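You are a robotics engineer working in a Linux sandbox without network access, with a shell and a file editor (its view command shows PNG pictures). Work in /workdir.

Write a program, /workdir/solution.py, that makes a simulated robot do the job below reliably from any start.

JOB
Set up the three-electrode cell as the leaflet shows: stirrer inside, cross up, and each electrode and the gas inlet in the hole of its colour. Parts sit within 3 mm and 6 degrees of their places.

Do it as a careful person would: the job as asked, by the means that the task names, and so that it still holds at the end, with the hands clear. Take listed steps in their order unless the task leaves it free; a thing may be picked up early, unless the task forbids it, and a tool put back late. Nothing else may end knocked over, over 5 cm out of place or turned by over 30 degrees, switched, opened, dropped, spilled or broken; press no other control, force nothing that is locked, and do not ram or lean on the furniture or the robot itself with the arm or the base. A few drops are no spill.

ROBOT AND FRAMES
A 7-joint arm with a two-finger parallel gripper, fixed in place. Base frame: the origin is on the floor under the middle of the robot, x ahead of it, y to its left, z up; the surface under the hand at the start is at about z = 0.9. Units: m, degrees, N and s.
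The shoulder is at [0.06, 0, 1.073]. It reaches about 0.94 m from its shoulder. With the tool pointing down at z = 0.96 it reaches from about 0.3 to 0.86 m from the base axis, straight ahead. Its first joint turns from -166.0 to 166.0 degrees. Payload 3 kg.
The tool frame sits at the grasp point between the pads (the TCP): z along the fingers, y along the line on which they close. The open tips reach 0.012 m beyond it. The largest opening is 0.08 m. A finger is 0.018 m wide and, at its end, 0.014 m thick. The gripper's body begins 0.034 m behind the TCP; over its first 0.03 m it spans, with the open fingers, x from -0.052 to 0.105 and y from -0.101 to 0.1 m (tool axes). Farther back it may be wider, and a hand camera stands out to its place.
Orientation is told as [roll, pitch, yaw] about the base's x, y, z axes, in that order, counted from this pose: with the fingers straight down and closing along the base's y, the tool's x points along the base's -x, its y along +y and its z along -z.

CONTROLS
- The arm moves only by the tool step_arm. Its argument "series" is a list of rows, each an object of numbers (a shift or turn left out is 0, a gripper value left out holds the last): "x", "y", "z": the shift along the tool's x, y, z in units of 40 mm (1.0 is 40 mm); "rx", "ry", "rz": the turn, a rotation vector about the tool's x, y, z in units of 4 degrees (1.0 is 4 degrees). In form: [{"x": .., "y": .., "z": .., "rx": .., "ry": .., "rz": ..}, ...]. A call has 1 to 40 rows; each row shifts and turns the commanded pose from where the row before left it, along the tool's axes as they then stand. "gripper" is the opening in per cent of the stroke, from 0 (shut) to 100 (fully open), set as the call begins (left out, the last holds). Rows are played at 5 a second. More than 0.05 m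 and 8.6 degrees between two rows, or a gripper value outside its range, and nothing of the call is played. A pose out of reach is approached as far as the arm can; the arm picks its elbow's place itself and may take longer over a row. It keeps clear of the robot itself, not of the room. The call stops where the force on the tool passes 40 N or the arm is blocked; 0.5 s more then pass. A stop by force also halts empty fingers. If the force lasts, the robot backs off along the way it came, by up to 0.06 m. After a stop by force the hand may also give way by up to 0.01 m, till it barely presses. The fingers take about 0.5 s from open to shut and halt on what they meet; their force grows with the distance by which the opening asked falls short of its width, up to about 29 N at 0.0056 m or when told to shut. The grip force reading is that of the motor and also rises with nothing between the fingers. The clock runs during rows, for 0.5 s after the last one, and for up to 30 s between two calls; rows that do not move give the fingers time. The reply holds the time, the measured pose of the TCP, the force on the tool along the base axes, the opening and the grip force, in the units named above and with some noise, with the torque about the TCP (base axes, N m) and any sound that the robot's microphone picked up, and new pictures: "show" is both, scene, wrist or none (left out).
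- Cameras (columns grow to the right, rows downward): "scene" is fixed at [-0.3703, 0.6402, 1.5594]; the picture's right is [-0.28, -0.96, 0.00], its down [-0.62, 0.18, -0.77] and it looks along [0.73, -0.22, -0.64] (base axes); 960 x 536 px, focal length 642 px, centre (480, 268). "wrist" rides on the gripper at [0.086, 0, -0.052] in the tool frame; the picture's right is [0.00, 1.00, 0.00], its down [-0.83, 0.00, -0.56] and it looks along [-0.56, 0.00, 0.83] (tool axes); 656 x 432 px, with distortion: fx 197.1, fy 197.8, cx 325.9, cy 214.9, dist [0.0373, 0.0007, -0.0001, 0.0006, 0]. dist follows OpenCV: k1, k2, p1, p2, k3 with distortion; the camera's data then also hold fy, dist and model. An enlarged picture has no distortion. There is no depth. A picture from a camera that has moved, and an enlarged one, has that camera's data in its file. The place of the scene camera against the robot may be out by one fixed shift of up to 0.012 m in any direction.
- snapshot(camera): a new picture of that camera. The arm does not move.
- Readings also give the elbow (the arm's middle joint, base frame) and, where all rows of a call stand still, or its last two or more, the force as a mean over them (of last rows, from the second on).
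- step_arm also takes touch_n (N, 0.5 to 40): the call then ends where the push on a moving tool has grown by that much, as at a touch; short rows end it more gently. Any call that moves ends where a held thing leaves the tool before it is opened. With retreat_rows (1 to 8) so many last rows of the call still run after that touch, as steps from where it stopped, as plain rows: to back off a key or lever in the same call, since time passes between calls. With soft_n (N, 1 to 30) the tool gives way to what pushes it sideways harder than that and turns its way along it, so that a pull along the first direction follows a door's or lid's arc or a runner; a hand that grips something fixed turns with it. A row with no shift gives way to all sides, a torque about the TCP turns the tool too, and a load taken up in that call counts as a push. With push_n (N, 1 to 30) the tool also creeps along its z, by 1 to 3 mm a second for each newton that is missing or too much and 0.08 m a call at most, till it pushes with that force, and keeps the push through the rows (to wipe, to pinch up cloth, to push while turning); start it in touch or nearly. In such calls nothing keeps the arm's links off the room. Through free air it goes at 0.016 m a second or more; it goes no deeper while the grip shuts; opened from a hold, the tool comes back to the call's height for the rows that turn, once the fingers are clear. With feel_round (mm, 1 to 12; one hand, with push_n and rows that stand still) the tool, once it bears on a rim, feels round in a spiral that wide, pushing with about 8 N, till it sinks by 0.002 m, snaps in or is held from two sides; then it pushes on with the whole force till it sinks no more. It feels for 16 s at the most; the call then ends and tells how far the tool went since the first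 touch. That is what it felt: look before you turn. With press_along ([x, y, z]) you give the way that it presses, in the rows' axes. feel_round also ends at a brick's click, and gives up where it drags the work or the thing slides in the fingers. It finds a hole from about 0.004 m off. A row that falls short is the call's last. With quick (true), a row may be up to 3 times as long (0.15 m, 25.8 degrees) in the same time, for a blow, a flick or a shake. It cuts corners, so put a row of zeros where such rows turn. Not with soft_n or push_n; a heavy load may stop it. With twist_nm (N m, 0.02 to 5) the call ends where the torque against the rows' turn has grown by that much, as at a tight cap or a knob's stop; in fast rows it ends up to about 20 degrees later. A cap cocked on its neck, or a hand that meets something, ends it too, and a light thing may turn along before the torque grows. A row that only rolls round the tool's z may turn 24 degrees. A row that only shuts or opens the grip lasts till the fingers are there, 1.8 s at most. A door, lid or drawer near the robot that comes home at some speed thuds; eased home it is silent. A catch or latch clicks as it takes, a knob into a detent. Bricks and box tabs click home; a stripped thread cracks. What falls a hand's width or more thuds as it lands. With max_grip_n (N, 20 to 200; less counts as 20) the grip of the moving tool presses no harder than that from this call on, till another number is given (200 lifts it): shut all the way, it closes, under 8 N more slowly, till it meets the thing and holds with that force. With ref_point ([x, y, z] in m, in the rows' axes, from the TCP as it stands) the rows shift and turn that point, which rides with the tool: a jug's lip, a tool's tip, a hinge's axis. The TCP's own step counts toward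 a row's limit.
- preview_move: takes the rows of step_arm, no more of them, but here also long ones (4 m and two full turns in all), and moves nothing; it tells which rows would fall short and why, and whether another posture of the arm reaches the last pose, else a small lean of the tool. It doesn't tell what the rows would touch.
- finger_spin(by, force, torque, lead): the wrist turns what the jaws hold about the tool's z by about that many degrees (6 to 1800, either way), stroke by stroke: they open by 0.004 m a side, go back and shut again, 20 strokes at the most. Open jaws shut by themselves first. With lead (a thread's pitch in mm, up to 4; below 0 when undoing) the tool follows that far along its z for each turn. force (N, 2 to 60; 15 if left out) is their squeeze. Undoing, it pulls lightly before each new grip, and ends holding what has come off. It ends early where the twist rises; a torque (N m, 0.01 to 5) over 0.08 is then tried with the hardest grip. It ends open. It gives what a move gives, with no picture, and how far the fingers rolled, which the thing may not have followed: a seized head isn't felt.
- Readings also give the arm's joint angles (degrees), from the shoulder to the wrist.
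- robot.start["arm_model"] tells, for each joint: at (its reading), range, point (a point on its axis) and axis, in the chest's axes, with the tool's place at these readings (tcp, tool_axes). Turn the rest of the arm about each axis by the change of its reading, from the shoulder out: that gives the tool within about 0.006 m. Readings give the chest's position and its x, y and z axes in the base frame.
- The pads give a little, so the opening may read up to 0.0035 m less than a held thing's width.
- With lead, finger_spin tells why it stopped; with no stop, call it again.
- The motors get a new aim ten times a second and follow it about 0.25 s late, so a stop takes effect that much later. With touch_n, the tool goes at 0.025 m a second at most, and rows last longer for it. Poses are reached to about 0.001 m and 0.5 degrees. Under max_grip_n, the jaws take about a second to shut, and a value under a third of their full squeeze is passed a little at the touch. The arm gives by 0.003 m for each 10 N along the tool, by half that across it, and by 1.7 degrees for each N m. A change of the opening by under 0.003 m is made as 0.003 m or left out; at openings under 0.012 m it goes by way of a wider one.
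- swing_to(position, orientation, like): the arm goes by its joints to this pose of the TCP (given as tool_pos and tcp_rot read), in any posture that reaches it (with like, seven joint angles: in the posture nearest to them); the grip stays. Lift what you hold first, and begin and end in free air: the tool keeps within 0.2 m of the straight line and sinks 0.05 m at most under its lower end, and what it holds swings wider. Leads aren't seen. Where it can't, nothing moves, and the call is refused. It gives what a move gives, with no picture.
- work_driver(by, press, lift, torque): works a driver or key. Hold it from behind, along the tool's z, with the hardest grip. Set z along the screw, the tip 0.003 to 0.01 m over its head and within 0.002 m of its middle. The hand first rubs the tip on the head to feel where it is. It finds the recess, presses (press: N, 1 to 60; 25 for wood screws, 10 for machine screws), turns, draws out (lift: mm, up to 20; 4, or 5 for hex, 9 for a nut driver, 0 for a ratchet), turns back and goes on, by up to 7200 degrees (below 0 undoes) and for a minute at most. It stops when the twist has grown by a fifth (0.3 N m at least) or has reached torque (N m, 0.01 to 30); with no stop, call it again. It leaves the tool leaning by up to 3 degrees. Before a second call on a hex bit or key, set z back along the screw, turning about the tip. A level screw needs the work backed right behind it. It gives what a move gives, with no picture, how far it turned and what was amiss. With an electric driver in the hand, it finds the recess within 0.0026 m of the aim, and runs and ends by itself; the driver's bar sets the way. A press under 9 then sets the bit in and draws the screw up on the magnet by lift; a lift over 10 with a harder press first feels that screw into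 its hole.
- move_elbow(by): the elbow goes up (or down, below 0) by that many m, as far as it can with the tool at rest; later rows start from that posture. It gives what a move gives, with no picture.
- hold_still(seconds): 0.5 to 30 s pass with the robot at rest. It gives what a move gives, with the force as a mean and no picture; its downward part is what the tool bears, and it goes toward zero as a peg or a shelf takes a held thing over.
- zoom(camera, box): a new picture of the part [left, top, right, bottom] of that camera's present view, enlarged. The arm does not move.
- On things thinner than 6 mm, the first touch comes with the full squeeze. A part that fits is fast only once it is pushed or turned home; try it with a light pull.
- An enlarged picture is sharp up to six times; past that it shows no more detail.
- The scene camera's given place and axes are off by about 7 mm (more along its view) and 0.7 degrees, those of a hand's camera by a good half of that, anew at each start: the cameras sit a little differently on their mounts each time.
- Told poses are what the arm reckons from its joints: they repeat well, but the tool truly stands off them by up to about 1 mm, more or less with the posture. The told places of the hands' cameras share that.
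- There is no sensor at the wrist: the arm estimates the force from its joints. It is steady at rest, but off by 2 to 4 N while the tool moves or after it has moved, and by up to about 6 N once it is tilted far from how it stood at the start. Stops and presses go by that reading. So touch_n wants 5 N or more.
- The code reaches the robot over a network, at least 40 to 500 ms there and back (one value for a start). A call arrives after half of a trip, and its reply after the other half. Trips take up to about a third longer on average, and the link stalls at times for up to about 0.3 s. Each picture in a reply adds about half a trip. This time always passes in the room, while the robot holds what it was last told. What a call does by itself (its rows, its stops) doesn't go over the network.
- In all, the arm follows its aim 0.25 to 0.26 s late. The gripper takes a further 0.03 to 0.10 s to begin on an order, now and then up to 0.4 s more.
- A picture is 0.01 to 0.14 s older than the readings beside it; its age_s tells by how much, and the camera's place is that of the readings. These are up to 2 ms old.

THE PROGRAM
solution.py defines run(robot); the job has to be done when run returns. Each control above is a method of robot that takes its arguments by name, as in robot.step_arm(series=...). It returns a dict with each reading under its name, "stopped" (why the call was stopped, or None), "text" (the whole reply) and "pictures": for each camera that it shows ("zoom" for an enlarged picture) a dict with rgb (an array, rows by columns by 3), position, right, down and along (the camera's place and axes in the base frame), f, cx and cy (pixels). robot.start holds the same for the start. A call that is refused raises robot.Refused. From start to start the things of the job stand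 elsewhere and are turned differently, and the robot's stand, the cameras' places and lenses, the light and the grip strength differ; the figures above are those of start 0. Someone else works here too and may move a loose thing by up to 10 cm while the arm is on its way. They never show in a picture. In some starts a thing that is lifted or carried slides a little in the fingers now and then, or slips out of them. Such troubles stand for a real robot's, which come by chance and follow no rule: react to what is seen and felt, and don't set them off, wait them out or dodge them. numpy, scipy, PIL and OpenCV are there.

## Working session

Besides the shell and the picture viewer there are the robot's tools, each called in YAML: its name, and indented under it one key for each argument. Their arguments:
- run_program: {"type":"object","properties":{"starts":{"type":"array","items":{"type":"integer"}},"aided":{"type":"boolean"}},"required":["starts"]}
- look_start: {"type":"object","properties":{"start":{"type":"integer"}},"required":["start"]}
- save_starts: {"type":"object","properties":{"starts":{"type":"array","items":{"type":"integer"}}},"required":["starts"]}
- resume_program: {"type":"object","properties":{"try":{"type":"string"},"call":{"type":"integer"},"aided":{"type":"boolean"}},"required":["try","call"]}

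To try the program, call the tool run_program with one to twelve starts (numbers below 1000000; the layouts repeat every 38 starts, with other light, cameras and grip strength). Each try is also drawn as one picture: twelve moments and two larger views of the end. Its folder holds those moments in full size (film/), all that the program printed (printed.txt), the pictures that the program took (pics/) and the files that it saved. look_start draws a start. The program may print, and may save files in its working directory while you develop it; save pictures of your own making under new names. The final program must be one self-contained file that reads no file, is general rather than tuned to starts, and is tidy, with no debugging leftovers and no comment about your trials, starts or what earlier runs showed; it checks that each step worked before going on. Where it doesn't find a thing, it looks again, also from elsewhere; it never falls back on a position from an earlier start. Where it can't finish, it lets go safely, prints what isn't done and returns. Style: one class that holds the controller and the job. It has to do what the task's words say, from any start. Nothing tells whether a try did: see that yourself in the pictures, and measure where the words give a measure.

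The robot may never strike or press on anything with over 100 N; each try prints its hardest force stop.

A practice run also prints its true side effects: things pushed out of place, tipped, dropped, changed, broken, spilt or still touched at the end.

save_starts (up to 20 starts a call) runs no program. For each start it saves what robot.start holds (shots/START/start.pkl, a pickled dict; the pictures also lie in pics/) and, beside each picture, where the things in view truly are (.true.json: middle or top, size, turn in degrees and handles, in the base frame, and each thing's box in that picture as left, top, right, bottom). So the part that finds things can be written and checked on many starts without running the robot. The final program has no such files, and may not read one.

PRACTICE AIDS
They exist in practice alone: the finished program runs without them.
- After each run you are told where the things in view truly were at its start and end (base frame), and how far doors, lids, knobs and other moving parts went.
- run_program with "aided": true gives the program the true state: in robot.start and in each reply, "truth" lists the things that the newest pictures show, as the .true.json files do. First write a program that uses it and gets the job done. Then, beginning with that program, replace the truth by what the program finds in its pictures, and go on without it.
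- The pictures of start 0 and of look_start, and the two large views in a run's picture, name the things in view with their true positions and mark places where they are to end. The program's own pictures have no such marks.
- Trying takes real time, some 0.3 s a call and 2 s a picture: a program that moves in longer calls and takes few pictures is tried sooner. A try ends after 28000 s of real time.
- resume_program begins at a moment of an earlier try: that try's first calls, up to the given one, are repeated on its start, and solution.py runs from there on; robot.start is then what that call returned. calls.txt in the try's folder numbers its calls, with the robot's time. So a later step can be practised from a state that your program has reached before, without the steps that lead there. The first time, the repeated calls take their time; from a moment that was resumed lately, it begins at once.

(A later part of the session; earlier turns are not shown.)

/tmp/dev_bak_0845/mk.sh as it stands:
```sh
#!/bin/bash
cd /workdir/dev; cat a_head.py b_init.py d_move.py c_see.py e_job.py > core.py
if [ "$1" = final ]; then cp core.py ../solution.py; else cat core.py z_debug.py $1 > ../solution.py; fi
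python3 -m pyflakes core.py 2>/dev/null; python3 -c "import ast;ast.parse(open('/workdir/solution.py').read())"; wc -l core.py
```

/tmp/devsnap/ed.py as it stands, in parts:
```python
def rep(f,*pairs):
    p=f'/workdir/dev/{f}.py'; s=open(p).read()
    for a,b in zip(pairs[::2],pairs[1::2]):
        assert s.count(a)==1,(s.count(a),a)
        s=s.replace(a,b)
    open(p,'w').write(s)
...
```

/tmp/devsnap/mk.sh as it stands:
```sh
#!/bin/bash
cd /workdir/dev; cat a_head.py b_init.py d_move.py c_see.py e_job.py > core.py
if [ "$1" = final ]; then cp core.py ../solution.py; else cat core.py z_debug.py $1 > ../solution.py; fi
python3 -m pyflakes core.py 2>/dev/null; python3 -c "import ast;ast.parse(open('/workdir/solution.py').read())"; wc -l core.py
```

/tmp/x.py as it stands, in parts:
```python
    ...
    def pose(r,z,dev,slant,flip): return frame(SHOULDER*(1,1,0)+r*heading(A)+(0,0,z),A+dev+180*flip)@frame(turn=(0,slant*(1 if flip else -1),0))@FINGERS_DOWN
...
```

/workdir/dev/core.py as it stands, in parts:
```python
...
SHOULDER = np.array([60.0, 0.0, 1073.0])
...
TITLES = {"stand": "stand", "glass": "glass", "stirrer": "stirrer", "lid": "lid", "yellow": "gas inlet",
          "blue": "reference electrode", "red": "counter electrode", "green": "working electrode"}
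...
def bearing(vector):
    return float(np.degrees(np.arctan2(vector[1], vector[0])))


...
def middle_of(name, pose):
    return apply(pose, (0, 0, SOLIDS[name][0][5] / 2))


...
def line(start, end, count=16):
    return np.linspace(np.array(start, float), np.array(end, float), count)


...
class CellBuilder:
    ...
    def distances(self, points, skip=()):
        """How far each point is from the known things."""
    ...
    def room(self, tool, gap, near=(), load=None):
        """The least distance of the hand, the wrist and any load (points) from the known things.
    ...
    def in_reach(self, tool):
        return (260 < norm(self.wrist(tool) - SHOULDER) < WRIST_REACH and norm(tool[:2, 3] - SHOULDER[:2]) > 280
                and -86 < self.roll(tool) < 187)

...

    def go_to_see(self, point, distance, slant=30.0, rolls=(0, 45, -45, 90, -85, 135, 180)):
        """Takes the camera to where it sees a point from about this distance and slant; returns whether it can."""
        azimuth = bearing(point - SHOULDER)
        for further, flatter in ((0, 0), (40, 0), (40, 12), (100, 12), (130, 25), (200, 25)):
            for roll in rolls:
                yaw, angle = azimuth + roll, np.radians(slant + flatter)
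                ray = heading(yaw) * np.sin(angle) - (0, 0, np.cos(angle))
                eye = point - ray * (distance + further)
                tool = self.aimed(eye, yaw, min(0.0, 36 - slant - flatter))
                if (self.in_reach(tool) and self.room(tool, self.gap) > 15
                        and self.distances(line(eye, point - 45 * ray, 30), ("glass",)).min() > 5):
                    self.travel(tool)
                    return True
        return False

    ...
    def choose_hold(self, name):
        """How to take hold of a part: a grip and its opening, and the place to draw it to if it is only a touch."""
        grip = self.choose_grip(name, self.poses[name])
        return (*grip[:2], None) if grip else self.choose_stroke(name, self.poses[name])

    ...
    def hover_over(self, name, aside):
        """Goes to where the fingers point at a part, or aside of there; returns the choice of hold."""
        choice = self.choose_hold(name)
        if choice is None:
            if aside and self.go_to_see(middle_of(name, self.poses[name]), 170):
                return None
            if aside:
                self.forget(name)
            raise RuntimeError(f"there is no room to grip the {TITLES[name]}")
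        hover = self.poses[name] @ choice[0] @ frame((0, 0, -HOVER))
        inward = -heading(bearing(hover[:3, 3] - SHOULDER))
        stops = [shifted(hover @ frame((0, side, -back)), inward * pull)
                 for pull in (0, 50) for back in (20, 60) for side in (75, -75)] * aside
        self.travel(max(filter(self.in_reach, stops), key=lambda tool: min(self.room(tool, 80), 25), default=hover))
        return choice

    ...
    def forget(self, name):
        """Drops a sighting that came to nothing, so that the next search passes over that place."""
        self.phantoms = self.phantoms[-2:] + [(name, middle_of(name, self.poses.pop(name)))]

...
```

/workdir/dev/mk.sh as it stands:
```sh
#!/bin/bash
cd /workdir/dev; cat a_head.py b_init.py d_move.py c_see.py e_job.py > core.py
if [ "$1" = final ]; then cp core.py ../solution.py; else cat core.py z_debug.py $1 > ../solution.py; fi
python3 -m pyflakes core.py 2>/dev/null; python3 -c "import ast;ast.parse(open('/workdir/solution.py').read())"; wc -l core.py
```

```bash
cd /workdir/dev; sed -n 331,640p e_job.py
```

```text
            if aside:
                self.set_gap(80)
            views.append(self.close_view(name, self.poses[name], margin))
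            sightings.append(self.follow(name, views[-1:], margin + 10))
            if sightings[-1] is None:
                self.forget(name)
                raise RuntimeError(f"the {TITLES[name]} is not where it was")
            self.poses[name] = sightings[-1]
        self.poses[name] = pose = self.triangulate(name, sightings, views)
        return choice if pose[:3, 2] @ sightings[0][:3, 2] > 0.99 else self.hover_over(name, False)

    def forget(self, name):
        """Drops a sighting that came to nothing, so that the next search passes over that place."""
        self.phantoms = self.phantoms[-2:] + [(name, middle_of(name, self.poses.pop(name)))]

    def triangulate(self, name, sightings, views):
        """The pose of a part that agrees with its sightings in two views."""
        points = [middle_of(name, sighting) for sighting in sightings]
        rays = [(point - self.eye(view)) / norm(point - self.eye(view)) for point, view in zip(points, views)]
        lengths = np.linalg.lstsq(np.c_[rays[0], -rays[1]], points[1] - points[0], rcond=None)[0]
        pose = shifted(sightings[1], rays[1] * np.clip(lengths[1], -15, 15))
        axis = np.cross(*(np.cross(ray, sighting[:3, 2]) for ray, sighting in zip(rays, sightings)))
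        if name in HOLES and is_lying(pose) and norm(axis) > 0.12:
            rise = np.degrees(np.arcsin(axis[2] / norm(axis))) * np.sign(axis @ pose[:3, 2])
            yaw = bearing(axis * (axis @ pose[:3, 2]))
            pose = frame(middle_of(name, pose), yaw) @ frame(turn=(0, 90 - rise, 0)) @ frame((0, 0, -12))
        if name == "stirrer":
            pose = pose @ frame(yaw=90 * round(turn_of(inv(pose) @ sightings[0])[2] / 90))
            pose = self.fit(name, pose, views, (3, 3, 3, 8, 8, 5), 2)[0]
            pose = pose if is_leaning(name, pose) else tipped(name, pose, 0, 0)
        tilt = {"lid": 8, "glass": 0.5, "stirrer": 0.5}.get(name, 4 if is_lying(pose) else 1.5)
        turn = 5 * (name in ("lid", "stirrer") or is_lying(pose))
        shape = shape_of(name, pose)
        pose = self.fit(shape, pose, views, (3, 3, 3, tilt, tilt, turn), 2)[0]
        if min(self.share(view, shape, pose, self.mount, 0.6) for view in views) < 0.65 * LEAST_SHARE[name]:
            raise RuntimeError(f"two views of the {TITLES[name]} do not agree")
        return pose

    def draw(self, pose, touch, place):
        """Takes a part from its pose to a place with the tip of one finger."""
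        goal = pose @ touch
        self.feel(goal, [-48 * goal[:3, 2], (0, 0, 5), (0, 0, -2)], (4, 4, 1))
        if (self.tool - goal)[2, 3] < 2:
            self.glide([place @ inv(pose) @ self.tool], 1.5, touch_n=15.0)
        self.glide([shifted(self.tool, (0, 0, 5)), self.tool @ frame((0, 0, -60))], 8)

    def pinch(self, width, opening):
        """Centres the stirrer and holds it softly, so that it will fall straight.

        Its cross is so low that the fingers may close over it, or on the disc below it. The
        opening then tells which way to shift them.
        """
        for tries_left in range(4, -1, -1):
            for gap in (width - 1.4, width + 5, width - 1.4):
                self.set_gap(gap)
            if abs(self.gap - width) < 0.9 or not tries_left:
                return
            rise = np.sign(self.gap - width)
            self.set_gap(opening)
            self.feel(self.tool, [(0, 0, rise)], [4])

    def pick(self, name, grip, opening):
        """Grips a part and lifts it."""
        self.set_gap(opening)
        pose = self.poses[name]
        goal = pose @ grip
        self.glide([goal @ frame((0, 0, 15 - HOVER))], 10)
        self.feel(goal, np.outer((-30, -10, 0), goal[:3, 2]), (5, 5, 4))
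        if norm((goal - self.tool)[:3, 3]) > 2.5:
            raise RuntimeError(f"the fingers met something before they were round the {TITLES[name]}")
        width = 21.4 if name == "stirrer" and lean_of(grip) < 175 else GRIPS[name][1]
        if name == "stirrer":
            self.pinch(width, opening)
            pose = shifted(pose, (0, 0, (self.tool - goal)[2, 3]))
        else:
            self.set_gap(0)
        if abs(self.gap - width) > (0.9 if name == "stirrer" else 2.0):
            raise RuntimeError(f"the fingers did not close on the {TITLES[name]} as they should")
        self.held, self.held_width, self.picked_from = name, self.gap, self.poses.pop(name)
        self.in_hand = inv(self.tool) @ pose
        self.in_hand[1, 3], self.sight_error = 0.0, np.eye(4)
        self.sight_error = self.see_in_hand() @ inv(self.in_hand)
        self.sight_error[1, 3] = 0.0
        if name in HOLES and not is_lying(pose):
            self.slots.setdefault(name, frame(pose[:3, 3]))
            self.glide([shifted(self.tool, (0, 0, GRIPS[name][4] + 25))], 8)
        else:
            self.withdraw(30)

    def see_in_hand(self):
        """The held part's pose in the tool's frame as the camera sees it; it may have sunk and swung."""
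        name, pose = self.held, self.tool @ self.sight_error @ self.in_hand
        if name == "stirrer":
            return self.in_hand
        pads = apply(inv(pose) @ self.tool, (0, 0, 3))
        pivot = frame(apply(pose, (0, 0, pads[2])), bearing(self.tool[:3, 1]) - 90)
        shape, spread = name, (2, 0.3, 3, 0.4, 3, 3 * (name == "lid"))
        if name in HOLES:
            shape, spread = "held " + name, (0, 0.4, 3, 0, 5, 0)
        view = self.close_view(name, pose, 10)
        best, best_share = None, 0.25
        for swung, sunk in itertools.product((0, -15, 15), (0, 4, 8, 12, 16)):
            if best_share < 1:
                guess = pivot @ frame(turn=(0, swung, 0)) @ frame((0, 0, -sunk)) @ inv(pivot) @ pose
                seen, share, _ = self.fit(shape, guess, [view], spread, 3, pivot)
                if share > best_share:
                    best, best_share = seen, share + 0.1
        if best is None:
            raise RuntimeError(f"the {TITLES[name]} is not to be seen in the fingers")
        return inv(self.tool) @ best

    def measure_in_hand(self):
        """Takes account of how the part has moved in the fingers; returns whether it has moved much."""
        seen = inv(self.sight_error) @ self.see_in_hand()
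        slid = middle_of(self.held, seen) - middle_of(self.held, self.in_hand)
        swung = norm(turn_of(seen @ inv(self.in_hand))) > 3.0
        self.in_hand = seen if swung else shifted(self.in_hand, slid if norm(slid[::2]) > 1 else (0, slid[1], 0))
        return swung or norm(slid) > 4

    def lower(self, place, entry, beyond):
        """Lowers the held part to a place and a little beyond, slowly at its entry; returns whether it touched."""
        goal = place @ inv(self.in_hand)
        self.glide([shifted(goal, (0, 0, entry + 16))], 10)
        lead = apply(self.in_hand, (0, 0, -46 * (self.held in HOLES)))
        stages = np.outer((entry + 8, entry + 2, entry - 6, -beyond), (0, 0, 1))
        return self.feel(goal, stages, (4, 4, 1.5, 3), lead)

    def miss(self, place):
        return (self.tool @ self.in_hand - place)[:3, 3]

    def bears_on_rim(self, place):
        """Whether the held part stands above its seat without having tipped, as a lid does that catches the rod."""
        return (self.miss(place)[2] > 2.0 and norm(self.miss(place)[:2]) < 4
                and (self.held != "lid" or lean_of(self.tool @ inv(self.sight_error) @ self.see_in_hand()) < 5))

    def insert(self, place):
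        """Lowers the held part into its seat, feeling round if it bears on a rim; returns whether it is in."""
        name, entry = self.held, GRIPS[self.held][4]
        self.lower(place, entry, 0 if name == "stirrer" else 2.5)
        for _ in range(2 * (name in ("glass", "lid"))):
            if not self.bears_on_rim(place):
                break
            self.play([{"z": 0.0}] * 3, push_n=9.0, feel_round=2.5, press_along=(-self.tool[2, :3]).tolist())
            self.feel(shifted(self.tool, (0, 0, -self.miss(place)[2])), [(0, 0, -2.5)], [3])
        if self.miss(place)[2] > 2.5 or norm(self.miss(place)[:2]) > 4:
            self.glide([shifted(self.tool, (0, 0, entry + 22 - self.miss(place)[2]))], 8)
            return False
        return True

    def let_go(self):
        """Opens the fingers and draws them back from the part."""
        name, self.held = self.held, None
        self.poses[name] = self.tool @ self.in_hand
        self.set_gap(self.gap + GRIPS[name][3] - GRIPS[name][1])
        self.glide([self.tool @ frame((0, 0, -60))], 12)

    def bring(self, find_seatings, base=None):
        """Takes the held part into a seat on a base and lets it go there; returns the seat, or None.

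        An electrode's tip that misses its hole is tried to either side across the pads, where its
        place is least sure.
        """
        name = self.held
        nudges = [0, 0, 1.5, -1.5, 3, -3] if name in HOLES else [0, 0, 0]
        for _ in range(len(nudges) + 3):
            seatings = find_seatings()
            if not seatings or not nudges:
                break
            place = seatings[0][1]
            self.travel(shifted(place, (0, 0, HOVERS.get(name, 68))) @ inv(self.in_hand))
            if base and (self.tool @ self.mount)[2, 2] < -0.55:
                on_base = inv(self.poses[base]) @ place
                self.recheck(base, (1.5, 1.5, 0.3, 0.2, 0.2, 1) if base == "lid" else (1.5, 1.5, 0, 0, 0, 1))
                place = self.poses[base] @ on_base
            across = heading(bearing(self.tool[:3, 1]) + 90)
            if not self.measure_in_hand() and self.insert(shifted(place, nudges.pop(0) * across)):
                self.let_go()
                return place
        return None

    def put_down(self):
        """Sets the held part down where it can be gripped anew."""
        name = self.held
        if name in self.slots:
            turns = [self.slots[name] @ frame(yaw=yaw) for yaw in range(0, 360, 10)]
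            if self.bring(lambda: self.placings(name, self.in_hand, turns)) is not None:
                return
        for place in itertools.islice(self.resting_places(), 3):
            self.travel(shifted(place, (0, 0, 30)) @ inv(self.in_hand))
            if not self.measure_in_hand() and self.lower(place, 4, 7):
                return self.let_go()
        self.set_down_anyhow()

    def look_at_place(self, name):
        """The pose of a part that is at or near its place, as seen from close by."""
        self.poses[name] = place = self.place_of(name)
        top = apply(place, (0, 0, SOLIDS[name][0][5]))
        if not self.go_to_see(top, 170, {"glass": 12, "stirrer": 6}.get(name, 30)):
            raise RuntimeError(f"there is no room to look at the {TITLES[name]}")
        view = self.close_view(name, place, 18)
        if name == "stirrer":
            pose = self.follow(name, [view], 17)
        else:
            shape = "seated glass" if name == "glass" else name
            pose, share, _ = self.fit(shape, place, [view], (2, 2, 0, 0, 0, 2 * (name == "lid")), 3)
            pose = pose if share > 0.55 and norm((pose - place)[:3, 3]) < 3 else None
        if pose is None:
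            del self.poses[name]
            raise RuntimeError(f"the {TITLES[name]} does not sit in its place")
        return pose

    def confirm(self, name):
        """Makes sure that a part sits in its place."""
        pose, place = self.look_at_place(name), self.place_of(name)
        if name == "lid":
            self.poses[name] = pose
        for tries_left in (3, 2, 1, 0) if name == "stirrer" else ():
            pose = pose @ frame(yaw=90 * round(turn_of(inv(pose) @ place)[2] / 90))
            slack = 1.0 if tries_left else 1.5
            if norm((pose - place)[:2, 3]) < 2 * slack and abs(turn_of(inv(pose) @ place)[2]) < 4 * slack:
                break
            if not tries_left:
                raise RuntimeError("the stirrer is not in the middle of the glass")
            touch = self.choose_touch(name, pose, apply(pose, (0, 0, 13)), place, 56)
            if touch is None:
                raise RuntimeError("there is no room to centre the stirrer")
            self.set_gap(56)
            self.travel(pose @ touch @ frame((0, 0, -60)))
            self.draw(pose, touch, place)
            pose = self.look_at_place(name)
        self.done.append(name)

    def is_home(self, name):
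        """Whether a part has been found in its seat, as after a fall."""
        off = (self.poses[name] - self.place_of(name))[:3, 3]
        return name in self.handled and norm(off[:2]) < (20 if name == "stirrer" else 5) and abs(off[2]) < 3

    def install(self, name):
        """Brings a part to its place, or to where it can be gripped better."""
        self.survey(name)
        if not self.held and not self.is_home(name):
            grip, opening, place = self.measure(name)
            self.handled.add(name)
            if place is not None:
                return self.draw(self.poses[name], grip, place)
            self.pick(name, grip, opening)
        base = "lid" if name in HOLES else "stand"
        if self.held and self.bring(lambda: self.seatings(name, self.in_hand), base) is None:
            return self.put_down()
        self.confirm(name)

    def back_off(self):
        """Takes the hand up and away from whatever it is close to."""
        if self.tool[2, 3] < self.bench + 200:
            if not self.held:
                self.set_gap(min(max(self.gap + 8, 24), 80))
            self.glide([self.tool @ frame((0, 0, -HOVER))], 12)

    def persist(self, step, finished, tries=TRIES):
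        """Repeats a step, whatever goes wrong in it, till it is finished or the tries are used up."""
        for _ in range(tries):
            if finished():
                break
            try:
                self.back_off()
                step()
            except (RuntimeError, LookupError, ValueError, self.robot.Refused) as trouble:
                print(f"Trouble: {trouble}.")

    def get_bearings(self):
        """Finds the stand and the leaflet, and calibrates the camera."""
        self.glide([shifted(self.tool, (0, 0, max(1255 - self.tool[2, 3], 0)))], 40)
        view = self.find_stand()
        self.calibrate()
        self.find_leaflet(view, self.poses["leaflet"][:3, 3])

    def set_down_anyhow(self):
        """Lowers the held part as it hangs onto a bare spot and lets it go."""
        name, spot = self.held, self.free_spots()[0]
        pose = self.tool @ self.in_hand
        foot = np.array([*pose[:2, 3], apply(pose, self.thing_points(name))[:, 2].min()])
        self.travel(shifted(self.tool, spot - foot + (0, 0, 30)))
        self.feel(self.tool, [(0, 0, -45)], [3])
        self.let_go()

    def do_steps(self, names):
        """Installs each part whose base is in place, and ends each step with an empty hand."""
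        for name in names:
            if STEPS[name] in ("stand", *self.done):
                self.persist(lambda: self.install(name), lambda: name in self.done)
                self.persist(self.put_down, lambda: not self.held, 1)
                self.persist(self.set_down_anyhow, lambda: not self.held, 2)

    def run(self):
        """Does the whole job, looks at the electrodes once more and takes the hand clear."""
        self.persist(self.get_bearings, lambda: self.calibrated, 5)
        if self.calibrated:
            self.do_steps(STEPS)
            for name in [name for name in HOLES if name in self.done]:
                self.done.remove(name)
                self.persist(lambda: self.confirm(name), lambda: name in self.done, 1)
                self.do_steps([name])
            azimuth = bearing(self.poses["stand"][:3, 3] - SHOULDER)
            self.persist(lambda: self.overlook(azimuth, 480, 3), lambda: self.tool[2, 3] > self.bench + 330, 3)
        left = [TITLES[name] for name in STEPS if name not in self.done]
        print(f"Not in place: {', '.join(left)}." if left else "The cell is set up.")


def run(robot):
    CellBuilder(robot).run()
```

```bash
cd /workdir/dev; cat z_debug.py off.py ed.py lg.sh seg.sh chk.py cross.py; ls ../runs | tail -12
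```

```text
# ---- development only
import pickle, time, traceback, builtins
NAMES={'stand':'cell stand','glass':'glass cell','stirrer':'stirrer disc','lid':'cell lid','yellow':'gas inlet','blue':'reference electrode','red':'counter electrode','green':'working electrode','leaflet':'electrode cell leaflet','holder':'electrode holder'}
def true_pose(name,truth):
    t=truth[NAMES[name]]; c=np.array(t['centre'])*1000; z=t['foot_top_z'][0]*1000
    off={'stand':-7,'lid':-14.5,'leaflet':-96.5}.get(name,0)
    return frame((c[0],c[1],z+(46 if name in HOLES else 0)),t['yaw'])@frame((0,off,0))
def err(name,P,T,digits=1):
    if P is None: return 'None'
    name=name.split()[-1]
    if NAMES[name] not in T: return '?'
    Q=true_pose(name,T); per=90 if name=='stirrer' else 360
    e=(P[:3,3]-Q[:3,3]); a=(bearing(P[:3,0])-bearing(Q[:3,0])+per/2)%per-per/2
    return ' '.join(f'{x:.{digits}f}' for x in e)+(f' a{a:.1f}' if name in('stand','lid','stirrer','leaflet') else '')+(f' lean {lean_of(P):.1f}/{T[NAMES[name]]["tilt"]}' if name!='leaflet' else '')
LOG=[]
def log(*a):
    LOG.append(' '.join(str(x) for x in a))
_seen=[]
def print(*a):
    log('PRINT',*a); t=' '.join(map(str,a))
    if not t.startswith('in hand') and t not in _seen[-2:]: builtins.print(t)
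    _seen.append(t)
class Spy:
    def __init__(s,r): s.r=r; s.start=r.start; s.Refused=r.Refused; s.n=0; s.truth={t['name']:t for t in r.start.get('truth',[])}; s.t=0; s.cur=None; s.since={}; s.seen={}; s.last=r.start
    def __getattr__(s,k):
        f=getattr(s.r,k)
        def g(**kw):
            s.n+=1; r=f(**kw); s.last=r; s.t=r.get('t',s.t)
            for t in r.get('truth',[]):
                o=s.truth.get(t['name'])
                if o and t['name']!=NAMES.get(s.cur) and norm(np.subtract(o['centre'],t['centre']))>0.004 and s.seen.get(t['name'],99)>=s.since.get(t['name'],0): print('MOVED',t['name'],f't{s.seen.get(t["name"],0):.0f}-{s.t:.0f} cur',s.cur,(1000*np.subtract(t['centre'],o['centre'])).round(),t['yaw']-o['yaw'],t['tilt'])
                s.truth[t['name']]=t; s.seen[t['name']]=s.t
            if k=='step_arm':
                extra=[l for l in r['text'].split('\n') if l and not l.startswith(('t:','tool_pos','tcp_rot','force','ft_','grip_w','finger_f','joint','elbow','chest'))]
                log(f'  #{s.n} t{r["t"]:.0f} rows {len(kw["series"])}',{a:b for a,b in kw.items() if a!='series'} or '',np.round(np.array(r['tool_pos'])*1000,1),r['tcp_rot'],'F',r['force'],'w',r['grip_width'],r['finger_force'],' | '.join(extra)[:260])
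            return r
        return g
class Debug(CellBuilder):
    views=[]; depth=0; fits=[]
    def develop(s,shot):
        v=super().develop(shot); v['n']=s.robot.n
        s.views.append(dict(n=s.robot.n,shot={k:x for k,x in shot.items() if k!='rgb'},tool=s.tool.copy(),gap=s.gap,truth=dict(s.robot.truth),mount=s.mount.copy(),held=s.held,in_hand=s.in_hand,poses=dict(s.poses),white=s.white,bench=s.bench))
        return v
    def glide(s,corners,pace,**o):
        r=super().glide(corners,pace,**o); e=inv(s.tool)@corners[-1]; LOG[-1]+=f' err {e[:3,3].round(1)} {turn_of(e).round(1)}'; return r
    def fit(s,name,pose,views,*a,**k):
        r=super().fit(name,pose,views,*a,**k)
        if not s.depth and not (name=="stand" and len(views)>2 and r[1]<0.3):
            log('fit',name,[v['n'] for v in views],f'share {r[1]:.2f} moved',(r[0]-pose)[:3,3].round(1),'ERR',err(name,r[0],s.robot.truth))
            s.fits.append((name,[v['n'] for v in views],r[0],r[2],r[1]))
        return r
    def best_fit(s,name,cands):
        s.depth+=1; r=super().best_fit(name,cands); s.depth-=1; ns=sorted({v['n'] for v,_ in cands})
        log('spot',name,ns,len(cands),'ERR',err(name,r,s.robot.truth))
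        if r is not None and len(ns)==1: s.fits.append((name,ns,r,s.mount,0))
        return r
    def see_in_hand(s):
        s.depth+=1
        try: r=super().see_in_hand()
        finally: s.depth-=1
        b=s.sight_error@s.in_hand; nm='held '+s.held if s.held in HOLES else s.held
        if s.held=='stirrer': log('stirrer prior ERR',err(s.held,s.tool@s.in_hand,s.robot.truth)); return r
        s.fits.append((nm,[s.robot.n],s.tool@r,s.mount,0))
        log('see',s.held,s.robot.n,(middle_of(s.held,r)-middle_of(s.held,b)).round(1),turn_of(r@inv(b)).round(1),'prior ERR',err(s.held,s.tool@s.in_hand,s.robot.truth)); return r
    def hover_over(s,name,aside):
        r=super().hover_over(name,aside)
        if r is None: return r
        t=s.poses[name]@r[0]
        if not aside: log('grip',name,'r',round(norm(t[:2,3]-SHOULDER[:2])),'roll',round(s.roll(t)),'slant',round(180-lean_of(r[0])),r[1],r[2] is None,'room',round(s.room(t,r[1],(name,'holder')),1))
        return r
    def put_down(s):
        print('relay',s.held); return super().put_down()
    def insert(s,place):
        r=super().insert(place)
        if not r: print('not in',s.held)
        return r
    def play(s,rows,**o):
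        if 'feel_round' in o: print('feel',s.held)
        return super().play(rows,**o)
    def find_leaflet(s,*a):
        r=super().find_leaflet(*a); log('leaflet',r,err('leaflet',s.poses.get('leaflet'),s.robot.truth)); return r
    def calibrate(s):
        m=s.mount.copy(); super().calibrate(); d=inv(m)@s.mount; log('mount',d[:3,3].round(1),turn_of(d).round(2),'bench',round(s.bench,2))
    def measure_in_hand(s,*a,**k):
        b=s.in_hand.copy(); r=super().measure_in_hand(*a,**k); (print if norm((s.in_hand-b)[:3:2,3])>0 else lambda *a:0)('in hand',s.held,s.in_hand[:3,3].round(1),'change',(s.in_hand-b)[:3,3].round(1),turn_of(s.in_hand@inv(b)).round(1)); return r
    def draw(s,pose,press,place):
        print('draw',s.robot.cur,(place-pose)[:2,3].round(1),turn_of(inv(place)@pose)[2].round(),'slant',round(180-lean_of(pose@press))); return super().draw(pose,press,place)
    def install(s,name):
        log('=====',name); s.robot.since[NAMES.get(s.robot.cur)]=s.robot.t+.1; s.robot.cur=name; return super().install(name)
def run(robot):
    spy=Spy(robot); c=Debug(spy); t=time.process_time()
    try: c.run()
    except Exception: print(traceback.format_exc()[-700:])
    if c.calibrated: c.picture()
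    print('cpu',round(time.process_time()-t),'t',round(spy.t),'calls',spy.n)
    open('log.txt','w').write('\n'.join(LOG)+'\n'); pickle.dump((c.views,c.fits),open('views.pkl','wb'))
import sys,types,time,os; sys.path.insert(0,'/workdir/dev')
import numpy as np, cv2, pickle, glob, json
os.system('cd /workdir/dev; cat a_head.py b_init.py d_move.py c_see.py e_job.py > core.py')
exec(compile(open('/workdir/dev/core.py').read(),'/workdir/dev/core.py','exec'))
_d=open('/workdir/dev/z_debug.py').read(); exec(_d[:_d.index('LOG=[]')])
from mont import mont
_rb=types.SimpleNamespace(start=pickle.load(open('/workdir/shots/0/start.pkl','rb')))
class Run:
    def __init__(s,run):
        s.dir=f'/workdir/runs/{run}'; s.meta,s.fits=pickle.load(open(s.dir+'/views.pkl','rb')); s.meta={m['n']:m for m in s.meta}
        s.c=CellBuilder(_rb); last=list(s.meta.values())[-1]; s.c.mount=last['mount']; s.c.white=last['white']; s.c.bench=last['bench']; s.cache={}
        s.files=dict(zip(s.meta,sorted(glob.glob(s.dir+'/pics/*_zoom.png'),key=lambda f:int(f.split('/')[-1].split('_')[0]))[-len(s.meta):]))
        s.told=list(s.meta.values())[0]['mount']
    def view(s,n):
        m=s.meta[n]; c=s.c; c.tool=m['tool']; c.gap=m['gap']; c.poses=dict(m['poses']); c.held=m['held']; c.in_hand=m['in_hand']
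        v=c.develop(dict(m['shot'],rgb=cv2.imread(s.files[n])[:,:,::-1])); v['n']=n; v['truth']=m['truth']; v['meta']=m
        return v
def overlay(c,v,name,pose,zoom=1,text=''):
    im=np.clip(v['rgb']*190,0,255).astype(np.uint8)[:,:,::-1].copy()
    im=cv2.resize(im,None,fx=zoom,fy=zoom,interpolation=cv2.INTER_CUBIC)
    if pose is not None:
        m,w=c.edges(v,name,pose,c.mount,1.6); uv=c.project(v,apply(pose,m[:,:3]))
        for u,a in zip(uv,m):
            ok=abs(a[7])<max(0.8,w/5) and a[8]
            cv2.circle(im,tuple((((u+.5)*zoom-.5)*16).astype(int).tolist()),20,(0,255,0) if ok else (255,0,255),-1,cv2.LINE_AA,4)
    cv2.putText(im,f"{v.get('n','')} {text}",(4,20),0,0.7,(0,0,255),2)
    return im
def rep(f,*pairs):
    p=f'/workdir/dev/{f}.py'; s=open(p).read()
    for a,b in zip(pairs[::2],pairs[1::2]):
        assert s.count(a)==1,(s.count(a),a)
        s=s.replace(a,b)
    open(p,'w').write(s)
def swap(f,start,end,new):
    p=f'/workdir/dev/{f}.py'; s=open(p).read(); a=s.index(start); b=s.index(end,a+1) if end else len(s)
    open(p,'w').write(s[:a]+new+s[b:])
#!/bin/bash
# key lines of a run's log
grep -v '^  #' /workdir/runs/$1/log.txt | grep -E "${2:-.}" | cut -c1-${3:-150}
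#!/bin/bash
# seg.sh RUN from to : log lines between two call numbers, short
awk -v a=$2 -v b=$3 '/^  #/{n=substr($1,2)+0} n>=a && n<=b' /workdir/runs/$1/log.txt | grep -v "^fit stand\|^spot \(${4:-xx}\)" | sed 's/mean force.*//; s/; the commanded.*err/ err/; s/the force on the tool changed by as much as was asked/TOUCH/; s/  */ /g; s/'"'"'//g; s/rows //; s/\] \[[^]]*\]$/]/' | cut -c1-${5:-170}
import sys,numpy as np
# rows: start; stand x y yaw; glass x y; stirrer x y yaw; lid x y yaw; blue, green, yellow, red x y   (mm)
for l in sys.stdin.read().strip().split('\n'):
    v=[float(x) for x in l.split()]; s=v[0]; yaw=v[3]; R=np.exp(1j*np.radians(yaw)); o=complex(v[1],v[2])-7j*R
    e=lambda x,y,off:abs(complex(x,y)-o-off*R)
    E=[e(v[4],v[5],0),e(v[6],v[7],0),e(v[9],v[10],14.5j)]+[e(v[12+2*k],v[13+2*k],h) for k,h in enumerate((-12+12j,-12-12j,12+12j,12-12j))]
    print(int(s),np.round(E,1),'max',round(max(E),1),'stirrer yaw',(v[8]-yaw+45)%90-45,'lid yaw',(v[11]-yaw+180)%360-180)
import sys,glob,json,cv2,numpy as np
ims=[]
def aim(f,j,z):
    h,w=cv2.imread(f[:-4]+'png').shape[:2]
    r=np.array(j['along'])+np.array(j['right'])*(w/2-j['cx'])/j['f']+np.array(j['down'])*(h/2-j['cy'])/j['f']; r/=np.linalg.norm(r); p=np.array(j['position'])
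    return (p+r*(z-p[2])/r[2])[:2],np.degrees(np.arccos(-r[2]))
for d in sorted(glob.glob(f'/workdir/runs/{sys.argv[1]}_*')):
    J=[(f,json.load(open(f))) for f in sorted(glob.glob(d+'/pics/*_zoom.json'))]
    o=np.mean([aim(f,j,1.014)[0] for f,j in J[-4:]],0)
    c=[f for f,j in J if j['position'][2]<1.2 and np.linalg.norm(aim(f,j,0.945)[0]-o)<0.025 and aim(f,j,0.945)[1]<20]
    pair=[]
    for f in (c[-1] if c else None,J[-1][0]):
        im=cv2.imread(f[:-4]+'png') if f else np.zeros((432,656,3),np.uint8); h,w=im.shape[:2]
        pair.append(cv2.resize(im[:,(w-h)//2:(w+h)//2],(200,200),interpolation=cv2.INTER_AREA))
    im=np.hstack(pair); cv2.putText(im,d.split('start')[-1],(4,22),0,0.8,(0,0,255),2); ims.append(im)
while len(ims)%3: ims.append(ims[0]*0)
cv2.imwrite('/tmp/m.png',np.vstack([np.hstack(ims[i:i+3]) for i in range(0,len(ims),3)]))
052_start205
052_start216
052_start225
052_start229
053_start229
053_start237
053_start242
053_start252
053_start258
053_start267
053_start305
053_start343
```

```bash
cd /workdir/dev; ./lg.sh 053_start237 '=====|stirrer|PRINT' 170 | head -90
```

```text
===== glass
spot stirrer [19, 20, 21, 22] 75 ERR 0.9 10.6 -5.4 a-2.2 lean 9.7/0
===== stirrer
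spot stirrer [51, 52, 53, 54] 7 ERR -0.4 10.4 -5.4 a-2.4 lean 9.7/0
spot stirrer [57] 7 ERR 2.7 8.2 -4.4 a-0.4 lean 7.7/0
PRINT Trouble: there is no room to grip the stirrer.
===== stirrer
spot stirrer [61, 62, 63, 64] 6 ERR 1.2 10.1 -4.4 a-2.9 lean 7.7/0
spot stirrer [67] 6 ERR 2.9 8.0 -4.4 a-0.5 lean 7.7/0
PRINT Trouble: there is no room to grip the stirrer.
===== stirrer
spot stirrer [71, 72, 73, 74] 6 ERR 1.1 10.0 -4.4 a-3.5 lean 7.7/0
spot stirrer [77] 7 ERR 2.5 7.9 -4.4 a-0.5 lean 7.7/0
PRINT Trouble: there is no room to grip the stirrer.
===== stirrer
spot stirrer [81, 82, 83, 84] 6 ERR 2.0 10.1 -4.4 a-3.4 lean 7.7/0
spot stirrer [87] 7 ERR 2.5 7.2 -4.4 a-0.6 lean 7.7/0
PRINT Trouble: there is no room to grip the stirrer.
===== stirrer
spot stirrer [91, 92, 93, 94] 6 ERR 1.5 9.7 -4.4 a-3.6 lean 7.7/0
spot stirrer [97] 6 ERR 2.8 8.3 -4.4 a-0.5 lean 7.7/0
PRINT Trouble: there is no room to grip the stirrer.
===== stirrer
spot stirrer [101, 102, 103, 104] 6 ERR 1.6 10.1 -4.4 a-3.4 lean 7.7/0
spot stirrer [107] 7 ERR 2.5 7.8 -4.4 a-0.6 lean 7.7/0
PRINT Trouble: there is no room to grip the stirrer.
===== stirrer
spot stirrer [111, 112, 113, 114] 6 ERR 1.9 10.4 -4.4 a-3.4 lean 7.7/0
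spot stirrer [117] 6 ERR 2.4 7.9 -4.4 a-0.4 lean 7.7/0
PRINT Trouble: there is no room to grip the stirrer.
===== stirrer
spot stirrer [121, 122, 123, 124] 6 ERR 1.4 10.6 -4.4 a-3.0 lean 7.7/0
spot stirrer [127] 8 ERR 2.4 8.0 -4.4 a-0.5 lean 7.7/0
PRINT Trouble: there is no room to grip the stirrer.
===== stirrer
spot stirrer [131, 132, 133, 134] 6 ERR 2.7 10.5 -3.0 a-5.5 lean 17.0/0
spot stirrer [137] 4 ERR -0.3 1.1 -3.3 a-0.7 lean 0.0/0
grip stirrer r 877 roll 149 slant 30 40 True room 28.5
spot stirrer [139] 3 ERR 0.7 0.8 -3.3 a-0.5 lean 0.0/0
fit stirrer [137, 139] share 1.00 moved [ 0.2 -0.3 -0.1] ERR 1.1 0.7 -0.7 a-0.5 lean 1.4/0
fit stirrer [137, 139] share 1.00 moved [ 0.1 -0.   0. ] ERR 0.9 0.8 -0.6 a-0.6 lean 0.2/0
stirrer prior ERR 0.8 -0.1 0.2 a-0.6 lean 0.2/0
PRINT relay stirrer
stirrer prior ERR 1.1 -0.6 0.0 a-0.8 lean 0.5/1
===== stirrer
spot stirrer [159, 160, 161, 162] 6 ERR 1.3 2.1 0.0 a-0.9 lean 0.2/0
spot stirrer [165] 3 ERR 0.1 -1.0 0.0 a0.4 lean 0.2/0
grip stirrer r 758 roll -1 slant 0 30 True room 26.0
spot stirrer [167] 4 ERR 0.5 -1.0 0.0 a0.4 lean 0.2/0
fit stirrer [165, 167] share 0.89 moved [ 0.2  0.  -0. ] ERR 0.9 -0.5 -0.9 a0.1 lean 1.0/0
fit stirrer [165, 167] share 0.92 moved [ 0. -0.  0.] ERR 0.7 -0.6 -0.8 a0.3 lean 0.1/0
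stirrer prior ERR 0.5 -0.5 -0.1 a0.3 lean 0.1/0
stirrer prior ERR -0.1 -0.4 0.0 a0.9 lean 0.1/0
spot stirrer [187] 2 ERR -0.0 -0.5 -0.6 a-0.5 lean 0.0/0
===== lid
===== yellow
===== blue
===== red
===== green
PRINT The cell is set up.
PRINT cpu 60 t 537 calls 351
```

```bash
cd /workdir/dev; python3 - <<'E'
from ed import *
rep('e_job',
'''    def go_to_see(self, point, distance, slant=30.0, rolls=(0, 45, -45, 90, -85, 135, 180)):
        """Takes the camera to where it sees a point from about this distance and slant; returns whether it can."""
        azimuth = bearing(point - SHOULDER)
        for further, flatter in ((0, 0), (40, 0), (40, 12), (100, 12), (130, 25), (200, 25)):
            for roll in rolls:
''','''    def go_to_see(self, point, distance, slant=30.0, apart=0.0):
        """Takes the camera to where it sees a point from about this distance and slant; returns whether it can.

        The new place is at least so far apart from the present one.
        """
        azimuth, present = bearing(point - SHOULDER), (self.tool @ self.mount)[:3, 3]
        for further, flatter in ((0, 0), (40, 0), (40, 12), (100, 12), (130, 25), (200, 25)):
            for roll in (0, 45, -45, 90, -85, 135, 180):
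''',
'''                if (self.in_reach(tool) and self.room(tool, self.gap) > 15
                        and self.distances(line(eye, point - 45 * ray, 30)''','''                if (norm(eye - present) >= apart and self.in_reach(tool) and self.room(tool, self.gap) > 15
                        and self.distances(line(eye, point - 45 * ray, 30)''',
'''        """Goes to where the fingers point at a part, or aside of there; returns the choice of hold."""
        choice = self.choose_hold(name)
        if choice is None:
            if aside and self.go_to_see(middle_of(name, self.poses[name]), 170):
                return None
            if aside:
                self.forget(name)
            raise RuntimeError(f"there is no room to grip the {TITLES[name]}")
''','''        """Goes to where the fingers point at a part, or aside of there; returns the choice of hold.

        A part that seems to offer no hold is only looked at from a new side, as its pose may be off.
        """
        choice = self.choose_hold(name)
        if choice is None:
            if not self.go_to_see(middle_of(name, self.poses[name]), 170, apart=60):
                self.forget(name)
                raise RuntimeError(f"there is no room to look at the {TITLES[name]}")
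            return None
''',
'''        return choice if pose[:3, 2] @ sightings[0][:3, 2] > 0.99 else self.hover_over(name, False)
''','''        if choice is None or pose[:3, 2] @ sightings[0][:3, 2] < 0.99:
            choice = self.hover_over(name, False)
        if choice is None:
            raise RuntimeError(f"there is no room to grip the {TITLES[name]}")
        return choice
''')
E
grep -n "rolls" *.py | grep -v "^core" | head; ./mk.sh; head -30 /workdir/runs/053_start237/calls.txt | tail -5; sed -n 45,60p /workdir/runs/053_start237/calls.txt | cut -c1-100
```

```text
e_job.py:247:        """Ways to move a part with a finger tip, as (spot, shift): from its top, or from beside one that rolls."""
1454 core.py
26 55.5 s step_arm
27 55.6 s zoom
28 57.3 s step_arm
29 58.5 s step_arm
30 60.5 s step_arm
45 85.7 s step_arm
46 88.9 s step_arm
47 89.0 s zoom
48 90.8 s step_arm
49 92.8 s step_arm
50 94.8 s step_arm
51 95.0 s zoom
52 95.2 s zoom
53 95.4 s zoom
54 95.6 s zoom
55 99.6 s step_arm
56 101.0 s step_arm
57 101.1 s zoom
58 103.7 s step_arm
59 105.8 s step_arm
60 108.2 s step_arm
```

run_program:
  starts: [237,85,252,216,220,47]
  aided: true

```text
start 237: the program ran to its end; ended at 555 s after 351 calls; force stops 0; side effects: none; picture: runs/054_start237/film.png
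truly, at the start (base frame, m): cell stand middle [0.372, 0.598, 0.957], turned 43.0 degrees; glass cell middle [0.231, 0.56, 0.93], turned -45.0 degrees; stirrer disc middle [0.209, 0.864, 0.913], turned -100.0 degrees; cell lid middle [0.082, 0.678, 0.909], turned 117.0 degrees; reference electrode middle [0.451, 0.483, 0.953], turned -42.0 degrees; working electrode middle [0.481, 0.457, 0.953], turned -42.0 degrees; gas inlet middle [0.51, 0.43, 0.954], turned -42.0 degrees; counter electrode middle [0.54, 0.403, 0.953], turned -42.0 degrees; electrode holder middle [0.495, 0.443, 0.93], turned -42.0 degrees
truly, at the end (base frame, m): cell stand middle [0.366, 0.597, 0.957], turned 45.0 degrees; glass cell middle [0.371, 0.593, 0.96], turned -134.0 degrees; stirrer disc middle [0.371, 0.593, 0.94], turned -135.0 degrees; cell lid middle [0.36, 0.603, 0.992], turned 45.0 degrees; reference electrode middle [0.354, 0.593, 0.995], turned 92.0 degrees; working electrode middle [0.371, 0.576, 0.995], turned -11.0 degrees; gas inlet middle [0.371, 0.61, 0.996], turned -43.0 degrees; counter electrode middle [0.387, 0.593, 0.995], turned 47.0 degrees; electrode holder middle [0.496, 0.443, 0.93], turned -42.0 degrees; electrode cell leaflet middle [0.589, 0.695, 1.033], turned -33.0 degrees
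relay stirrer
not in lid
feel lid
MOVED cell stand t257-271 cur lid [-6. -1.  0.] 2.0 0
MOVED glass cell t257-271 cur lid [-6. -1.  0.] 1.0 0
MOVED stirrer disc t257-271 cur lid [-6. -1.  0.] 2.0 0
not in lid
relay lid
Trouble: the lid is not to be seen in the fingers.
relay lid
The cell is set up.
cpu 49 t 555 calls 351

start 85: the program ran to its end; ended at 427 s after 272 calls; force stops 0; side effects: none; picture: runs/054_start85/film.png
truly, at the start (base frame, m): cell stand middle [0.372, 0.598, 0.957], turned 43.0 degrees; glass cell middle [0.231, 0.56, 0.93], turned -45.0 degrees; stirrer disc middle [0.209, 0.864, 0.913], turned -100.0 degrees; cell lid middle [0.082, 0.678, 0.909], turned 117.0 degrees; reference electrode middle [0.451, 0.483, 0.953], turned -42.0 degrees; working electrode middle [0.481, 0.457, 0.953], turned -42.0 degrees; gas inlet middle [0.51, 0.43, 0.954], turned -42.0 degrees; counter electrode middle [0.54, 0.403, 0.953], turned -42.0 degrees; electrode holder middle [0.495, 0.443, 0.93], turned -42.0 degrees
truly, at the end (base frame, m): cell stand middle [0.372, 0.598, 0.957], turned 43.0 degrees; glass cell middle [0.377, 0.594, 0.96], turned -136.0 degrees; stirrer disc middle [0.377, 0.594, 0.94], turned -136.0 degrees; cell lid middle [0.367, 0.604, 0.992], turned 44.0 degrees; reference electrode middle [0.361, 0.594, 0.995], turned -99.0 degrees; working electrode middle [0.377, 0.577, 0.995], turned -13.0 degrees; gas inlet middle [0.378, 0.611, 0.996], turned -43.0 degrees; counter electrode middle [0.394, 0.594, 0.995], turned 47.0 degrees; electrode holder middle [0.496, 0.443, 0.93], turned -42.0 degrees; electrode cell leaflet middle [0.589, 0.695, 1.033], turned -33.0 degrees
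relay stirrer
The cell is set up.
cpu 42 t 426 calls 272

start 252: the program ran to its end; ended at 374 s after 259 calls; force stops 0; side effects: none; picture: runs/054_start252/film.png
truly, at the start (base frame, m): cell stand middle [0.267, 0.483, 0.957], turned -44.0 degrees; glass cell middle [0.086, 0.497, 0.93], turned 58.0 degrees; stirrer disc middle [0.207, 0.832, 0.913], turned -172.0 degrees; cell lid middle [0.195, 0.602, 0.909], turned -147.0 degrees; reference electrode middle [0.347, 0.381, 0.953], turned -49.0 degrees; working electrode middle [0.373, 0.35, 0.953], turned -49.0 degrees; gas inlet middle [0.399, 0.32, 0.954], turned -49.0 degrees; counter electrode middle [0.425, 0.29, 0.953], turned -49.0 degrees; electrode holder middle [0.386, 0.335, 0.93], turned -49.0 degrees
truly, at the end (base frame, m): cell stand middle [0.267, 0.483, 0.957], turned -44.0 degrees; glass cell middle [0.262, 0.479, 0.96], turned 153.0 degrees; stirrer disc middle [0.262, 0.48, 0.94], turned -134.0 degrees; cell lid middle [0.272, 0.489, 0.992], turned -45.0 degrees; reference electrode middle [0.262, 0.496, 0.995], turned 6.0 degrees; working electrode middle [0.245, 0.479, 0.995], turned -109.0 degrees; gas inlet middle [0.279, 0.479, 0.996], turned -64.0 degrees; counter electrode middle [0.262, 0.462, 0.995], turned -51.0 degrees; electrode cell leaflet middle [0.466, 0.678, 1.033], turned -45.0 degrees; electrode holder middle [0.386, 0.335, 0.93], turned -49.0 degrees
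Trouble: the stirrer is not where it was.
The cell is set up.
cpu 47 t 374 calls 259

start 216: the program ran to its end; ended at 392 s after 241 calls; force stops 0; side effects: none; picture: runs/054_start216/film.png
truly, at the start (base frame, m): cell stand middle [0.251, 0.563, 0.957], turned 3.0 degrees; glass cell middle [0.028, 0.412, 0.93], turned 43.0 degrees; stirrer disc middle [0.011, 0.665, 0.913], turned 124.0 degrees; cell lid middle [0.301, 0.43, 0.909], turned -94.0 degrees; reference electrode middle [0.444, 0.527, 0.953], turned 27.0 degrees; working electrode middle [0.479, 0.545, 0.953], turned 27.0 degrees; gas inlet middle [0.515, 0.563, 0.954], turned 27.0 degrees; counter electrode middle [0.55, 0.581, 0.953], turned 27.0 degrees
truly, at the end (base frame, m): cell stand middle [0.251, 0.563, 0.957], turned 3.0 degrees; glass cell middle [0.251, 0.556, 0.96], turned -180.0 degrees; stirrer disc middle [0.251, 0.556, 0.94], turned -176.0 degrees; cell lid middle [0.251, 0.571, 0.992], turned 3.0 degrees; reference electrode middle [0.239, 0.567, 0.995], turned -20.0 degrees; working electrode middle [0.24, 0.544, 0.995], turned 15.0 degrees; gas inlet middle [0.263, 0.569, 0.996], turned 60.0 degrees; counter electrode middle [0.264, 0.545, 0.995], turned 65.0 degrees; electrode cell leaflet middle [0.325, 0.779, 1.033], turned 8.0 degrees; electrode holder middle [0.497, 0.554, 0.93], turned 27.0 degrees; lid rest middle [0.022, 0.602, 0.903], turned 9.0 degrees
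The cell is set up.
cpu 39 t 392 calls 241

start 220: the program ran to its end; ended at 412 s after 273 calls; force stops 0; side effects: none; picture: runs/054_start220/film.png
truly, at the start (base frame, m): cell stand middle [0.561, 0.515, 0.957], turned -59.0 degrees; glass cell middle [0.405, 0.644, 0.93], turned 44.0 degrees; stirrer disc middle [0.409, 0.745, 0.91], turned -45.0 degrees; cell lid middle [0.317, 0.583, 0.909], turned 44.0 degrees; reference electrode middle [0.664, 0.428, 0.953], turned -37.0 degrees; working electrode middle [0.696, 0.404, 0.953], turned -37.0 degrees; gas inlet middle [0.728, 0.38, 0.954], turned -37.0 degrees; counter electrode middle [0.76, 0.356, 0.953], turned -37.0 degrees
truly, at the end (base frame, m): cell stand middle [0.561, 0.515, 0.957], turned -59.0 degrees; glass cell middle [0.554, 0.512, 0.96], turned 150.0 degrees; stirrer disc middle [0.556, 0.512, 0.94], turned -150.0 degrees; cell lid middle [0.567, 0.519, 0.992], turned -60.0 degrees; reference electrode middle [0.558, 0.529, 0.995], turned -12.0 degrees; working electrode middle [0.537, 0.516, 0.995], turned -92.0 degrees; gas inlet middle [0.57, 0.508, 0.996], turned 38.0 degrees; counter electrode middle [0.55, 0.496, 0.995], turned -63.0 degrees; electrode holder middle [0.711, 0.393, 0.93], turned -37.0 degrees
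relay stirrer
The cell is set up.
cpu 42 t 412 calls 273

start 47: the program ran to its end; ended at 440 s after 279 calls; force stops 0; side effects: none; picture: runs/054_start47/film.png
truly, at the start (base frame, m): cell stand middle [0.372, 0.598, 0.957], turned 43.0 degrees; glass cell middle [0.231, 0.56, 0.93], turned -45.0 degrees; stirrer disc middle [0.209, 0.864, 0.913], turned -100.0 degrees; cell lid middle [0.082, 0.678, 0.909], turned 117.0 degrees; reference electrode middle [0.451, 0.483, 0.953], turned -42.0 degrees; working electrode middle [0.481, 0.457, 0.953], turned -42.0 degrees; gas inlet middle [0.51, 0.43, 0.954], turned -42.0 degrees; counter electrode middle [0.54, 0.403, 0.953], turned -42.0 degrees; electrode holder middle [0.495, 0.443, 0.93], turned -42.0 degrees; electrode cell leaflet middle [0.589, 0.695, 1.033], turned -33.0 degrees
truly, at the end (base frame, m): cell stand middle [0.372, 0.598, 0.957], turned 43.0 degrees; glass cell middle [0.377, 0.593, 0.96], turned -152.0 degrees; stirrer disc middle [0.377, 0.593, 0.94], turned 134.0 degrees; cell lid middle [0.367, 0.604, 0.992], turned 44.0 degrees; reference electrode middle [0.36, 0.594, 0.995], turned 87.0 degrees; working electrode middle [0.377, 0.576, 0.995], turned -13.0 degrees; gas inlet middle [0.377, 0.61, 0.996], turned -49.0 degrees; counter electrode middle [0.394, 0.593, 0.995], turned 47.0 degrees; electrode holder middle [0.496, 0.443, 0.93], turned -42.0 degrees; electrode cell leaflet middle [0.589, 0.695, 1.033], turned -33.0 degrees
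Trouble: the glass is not where it was.
relay stirrer
Trouble: the stirrer slipped out of the fingers.
The cell is set up.
cpu 58 t 439 calls 279
```

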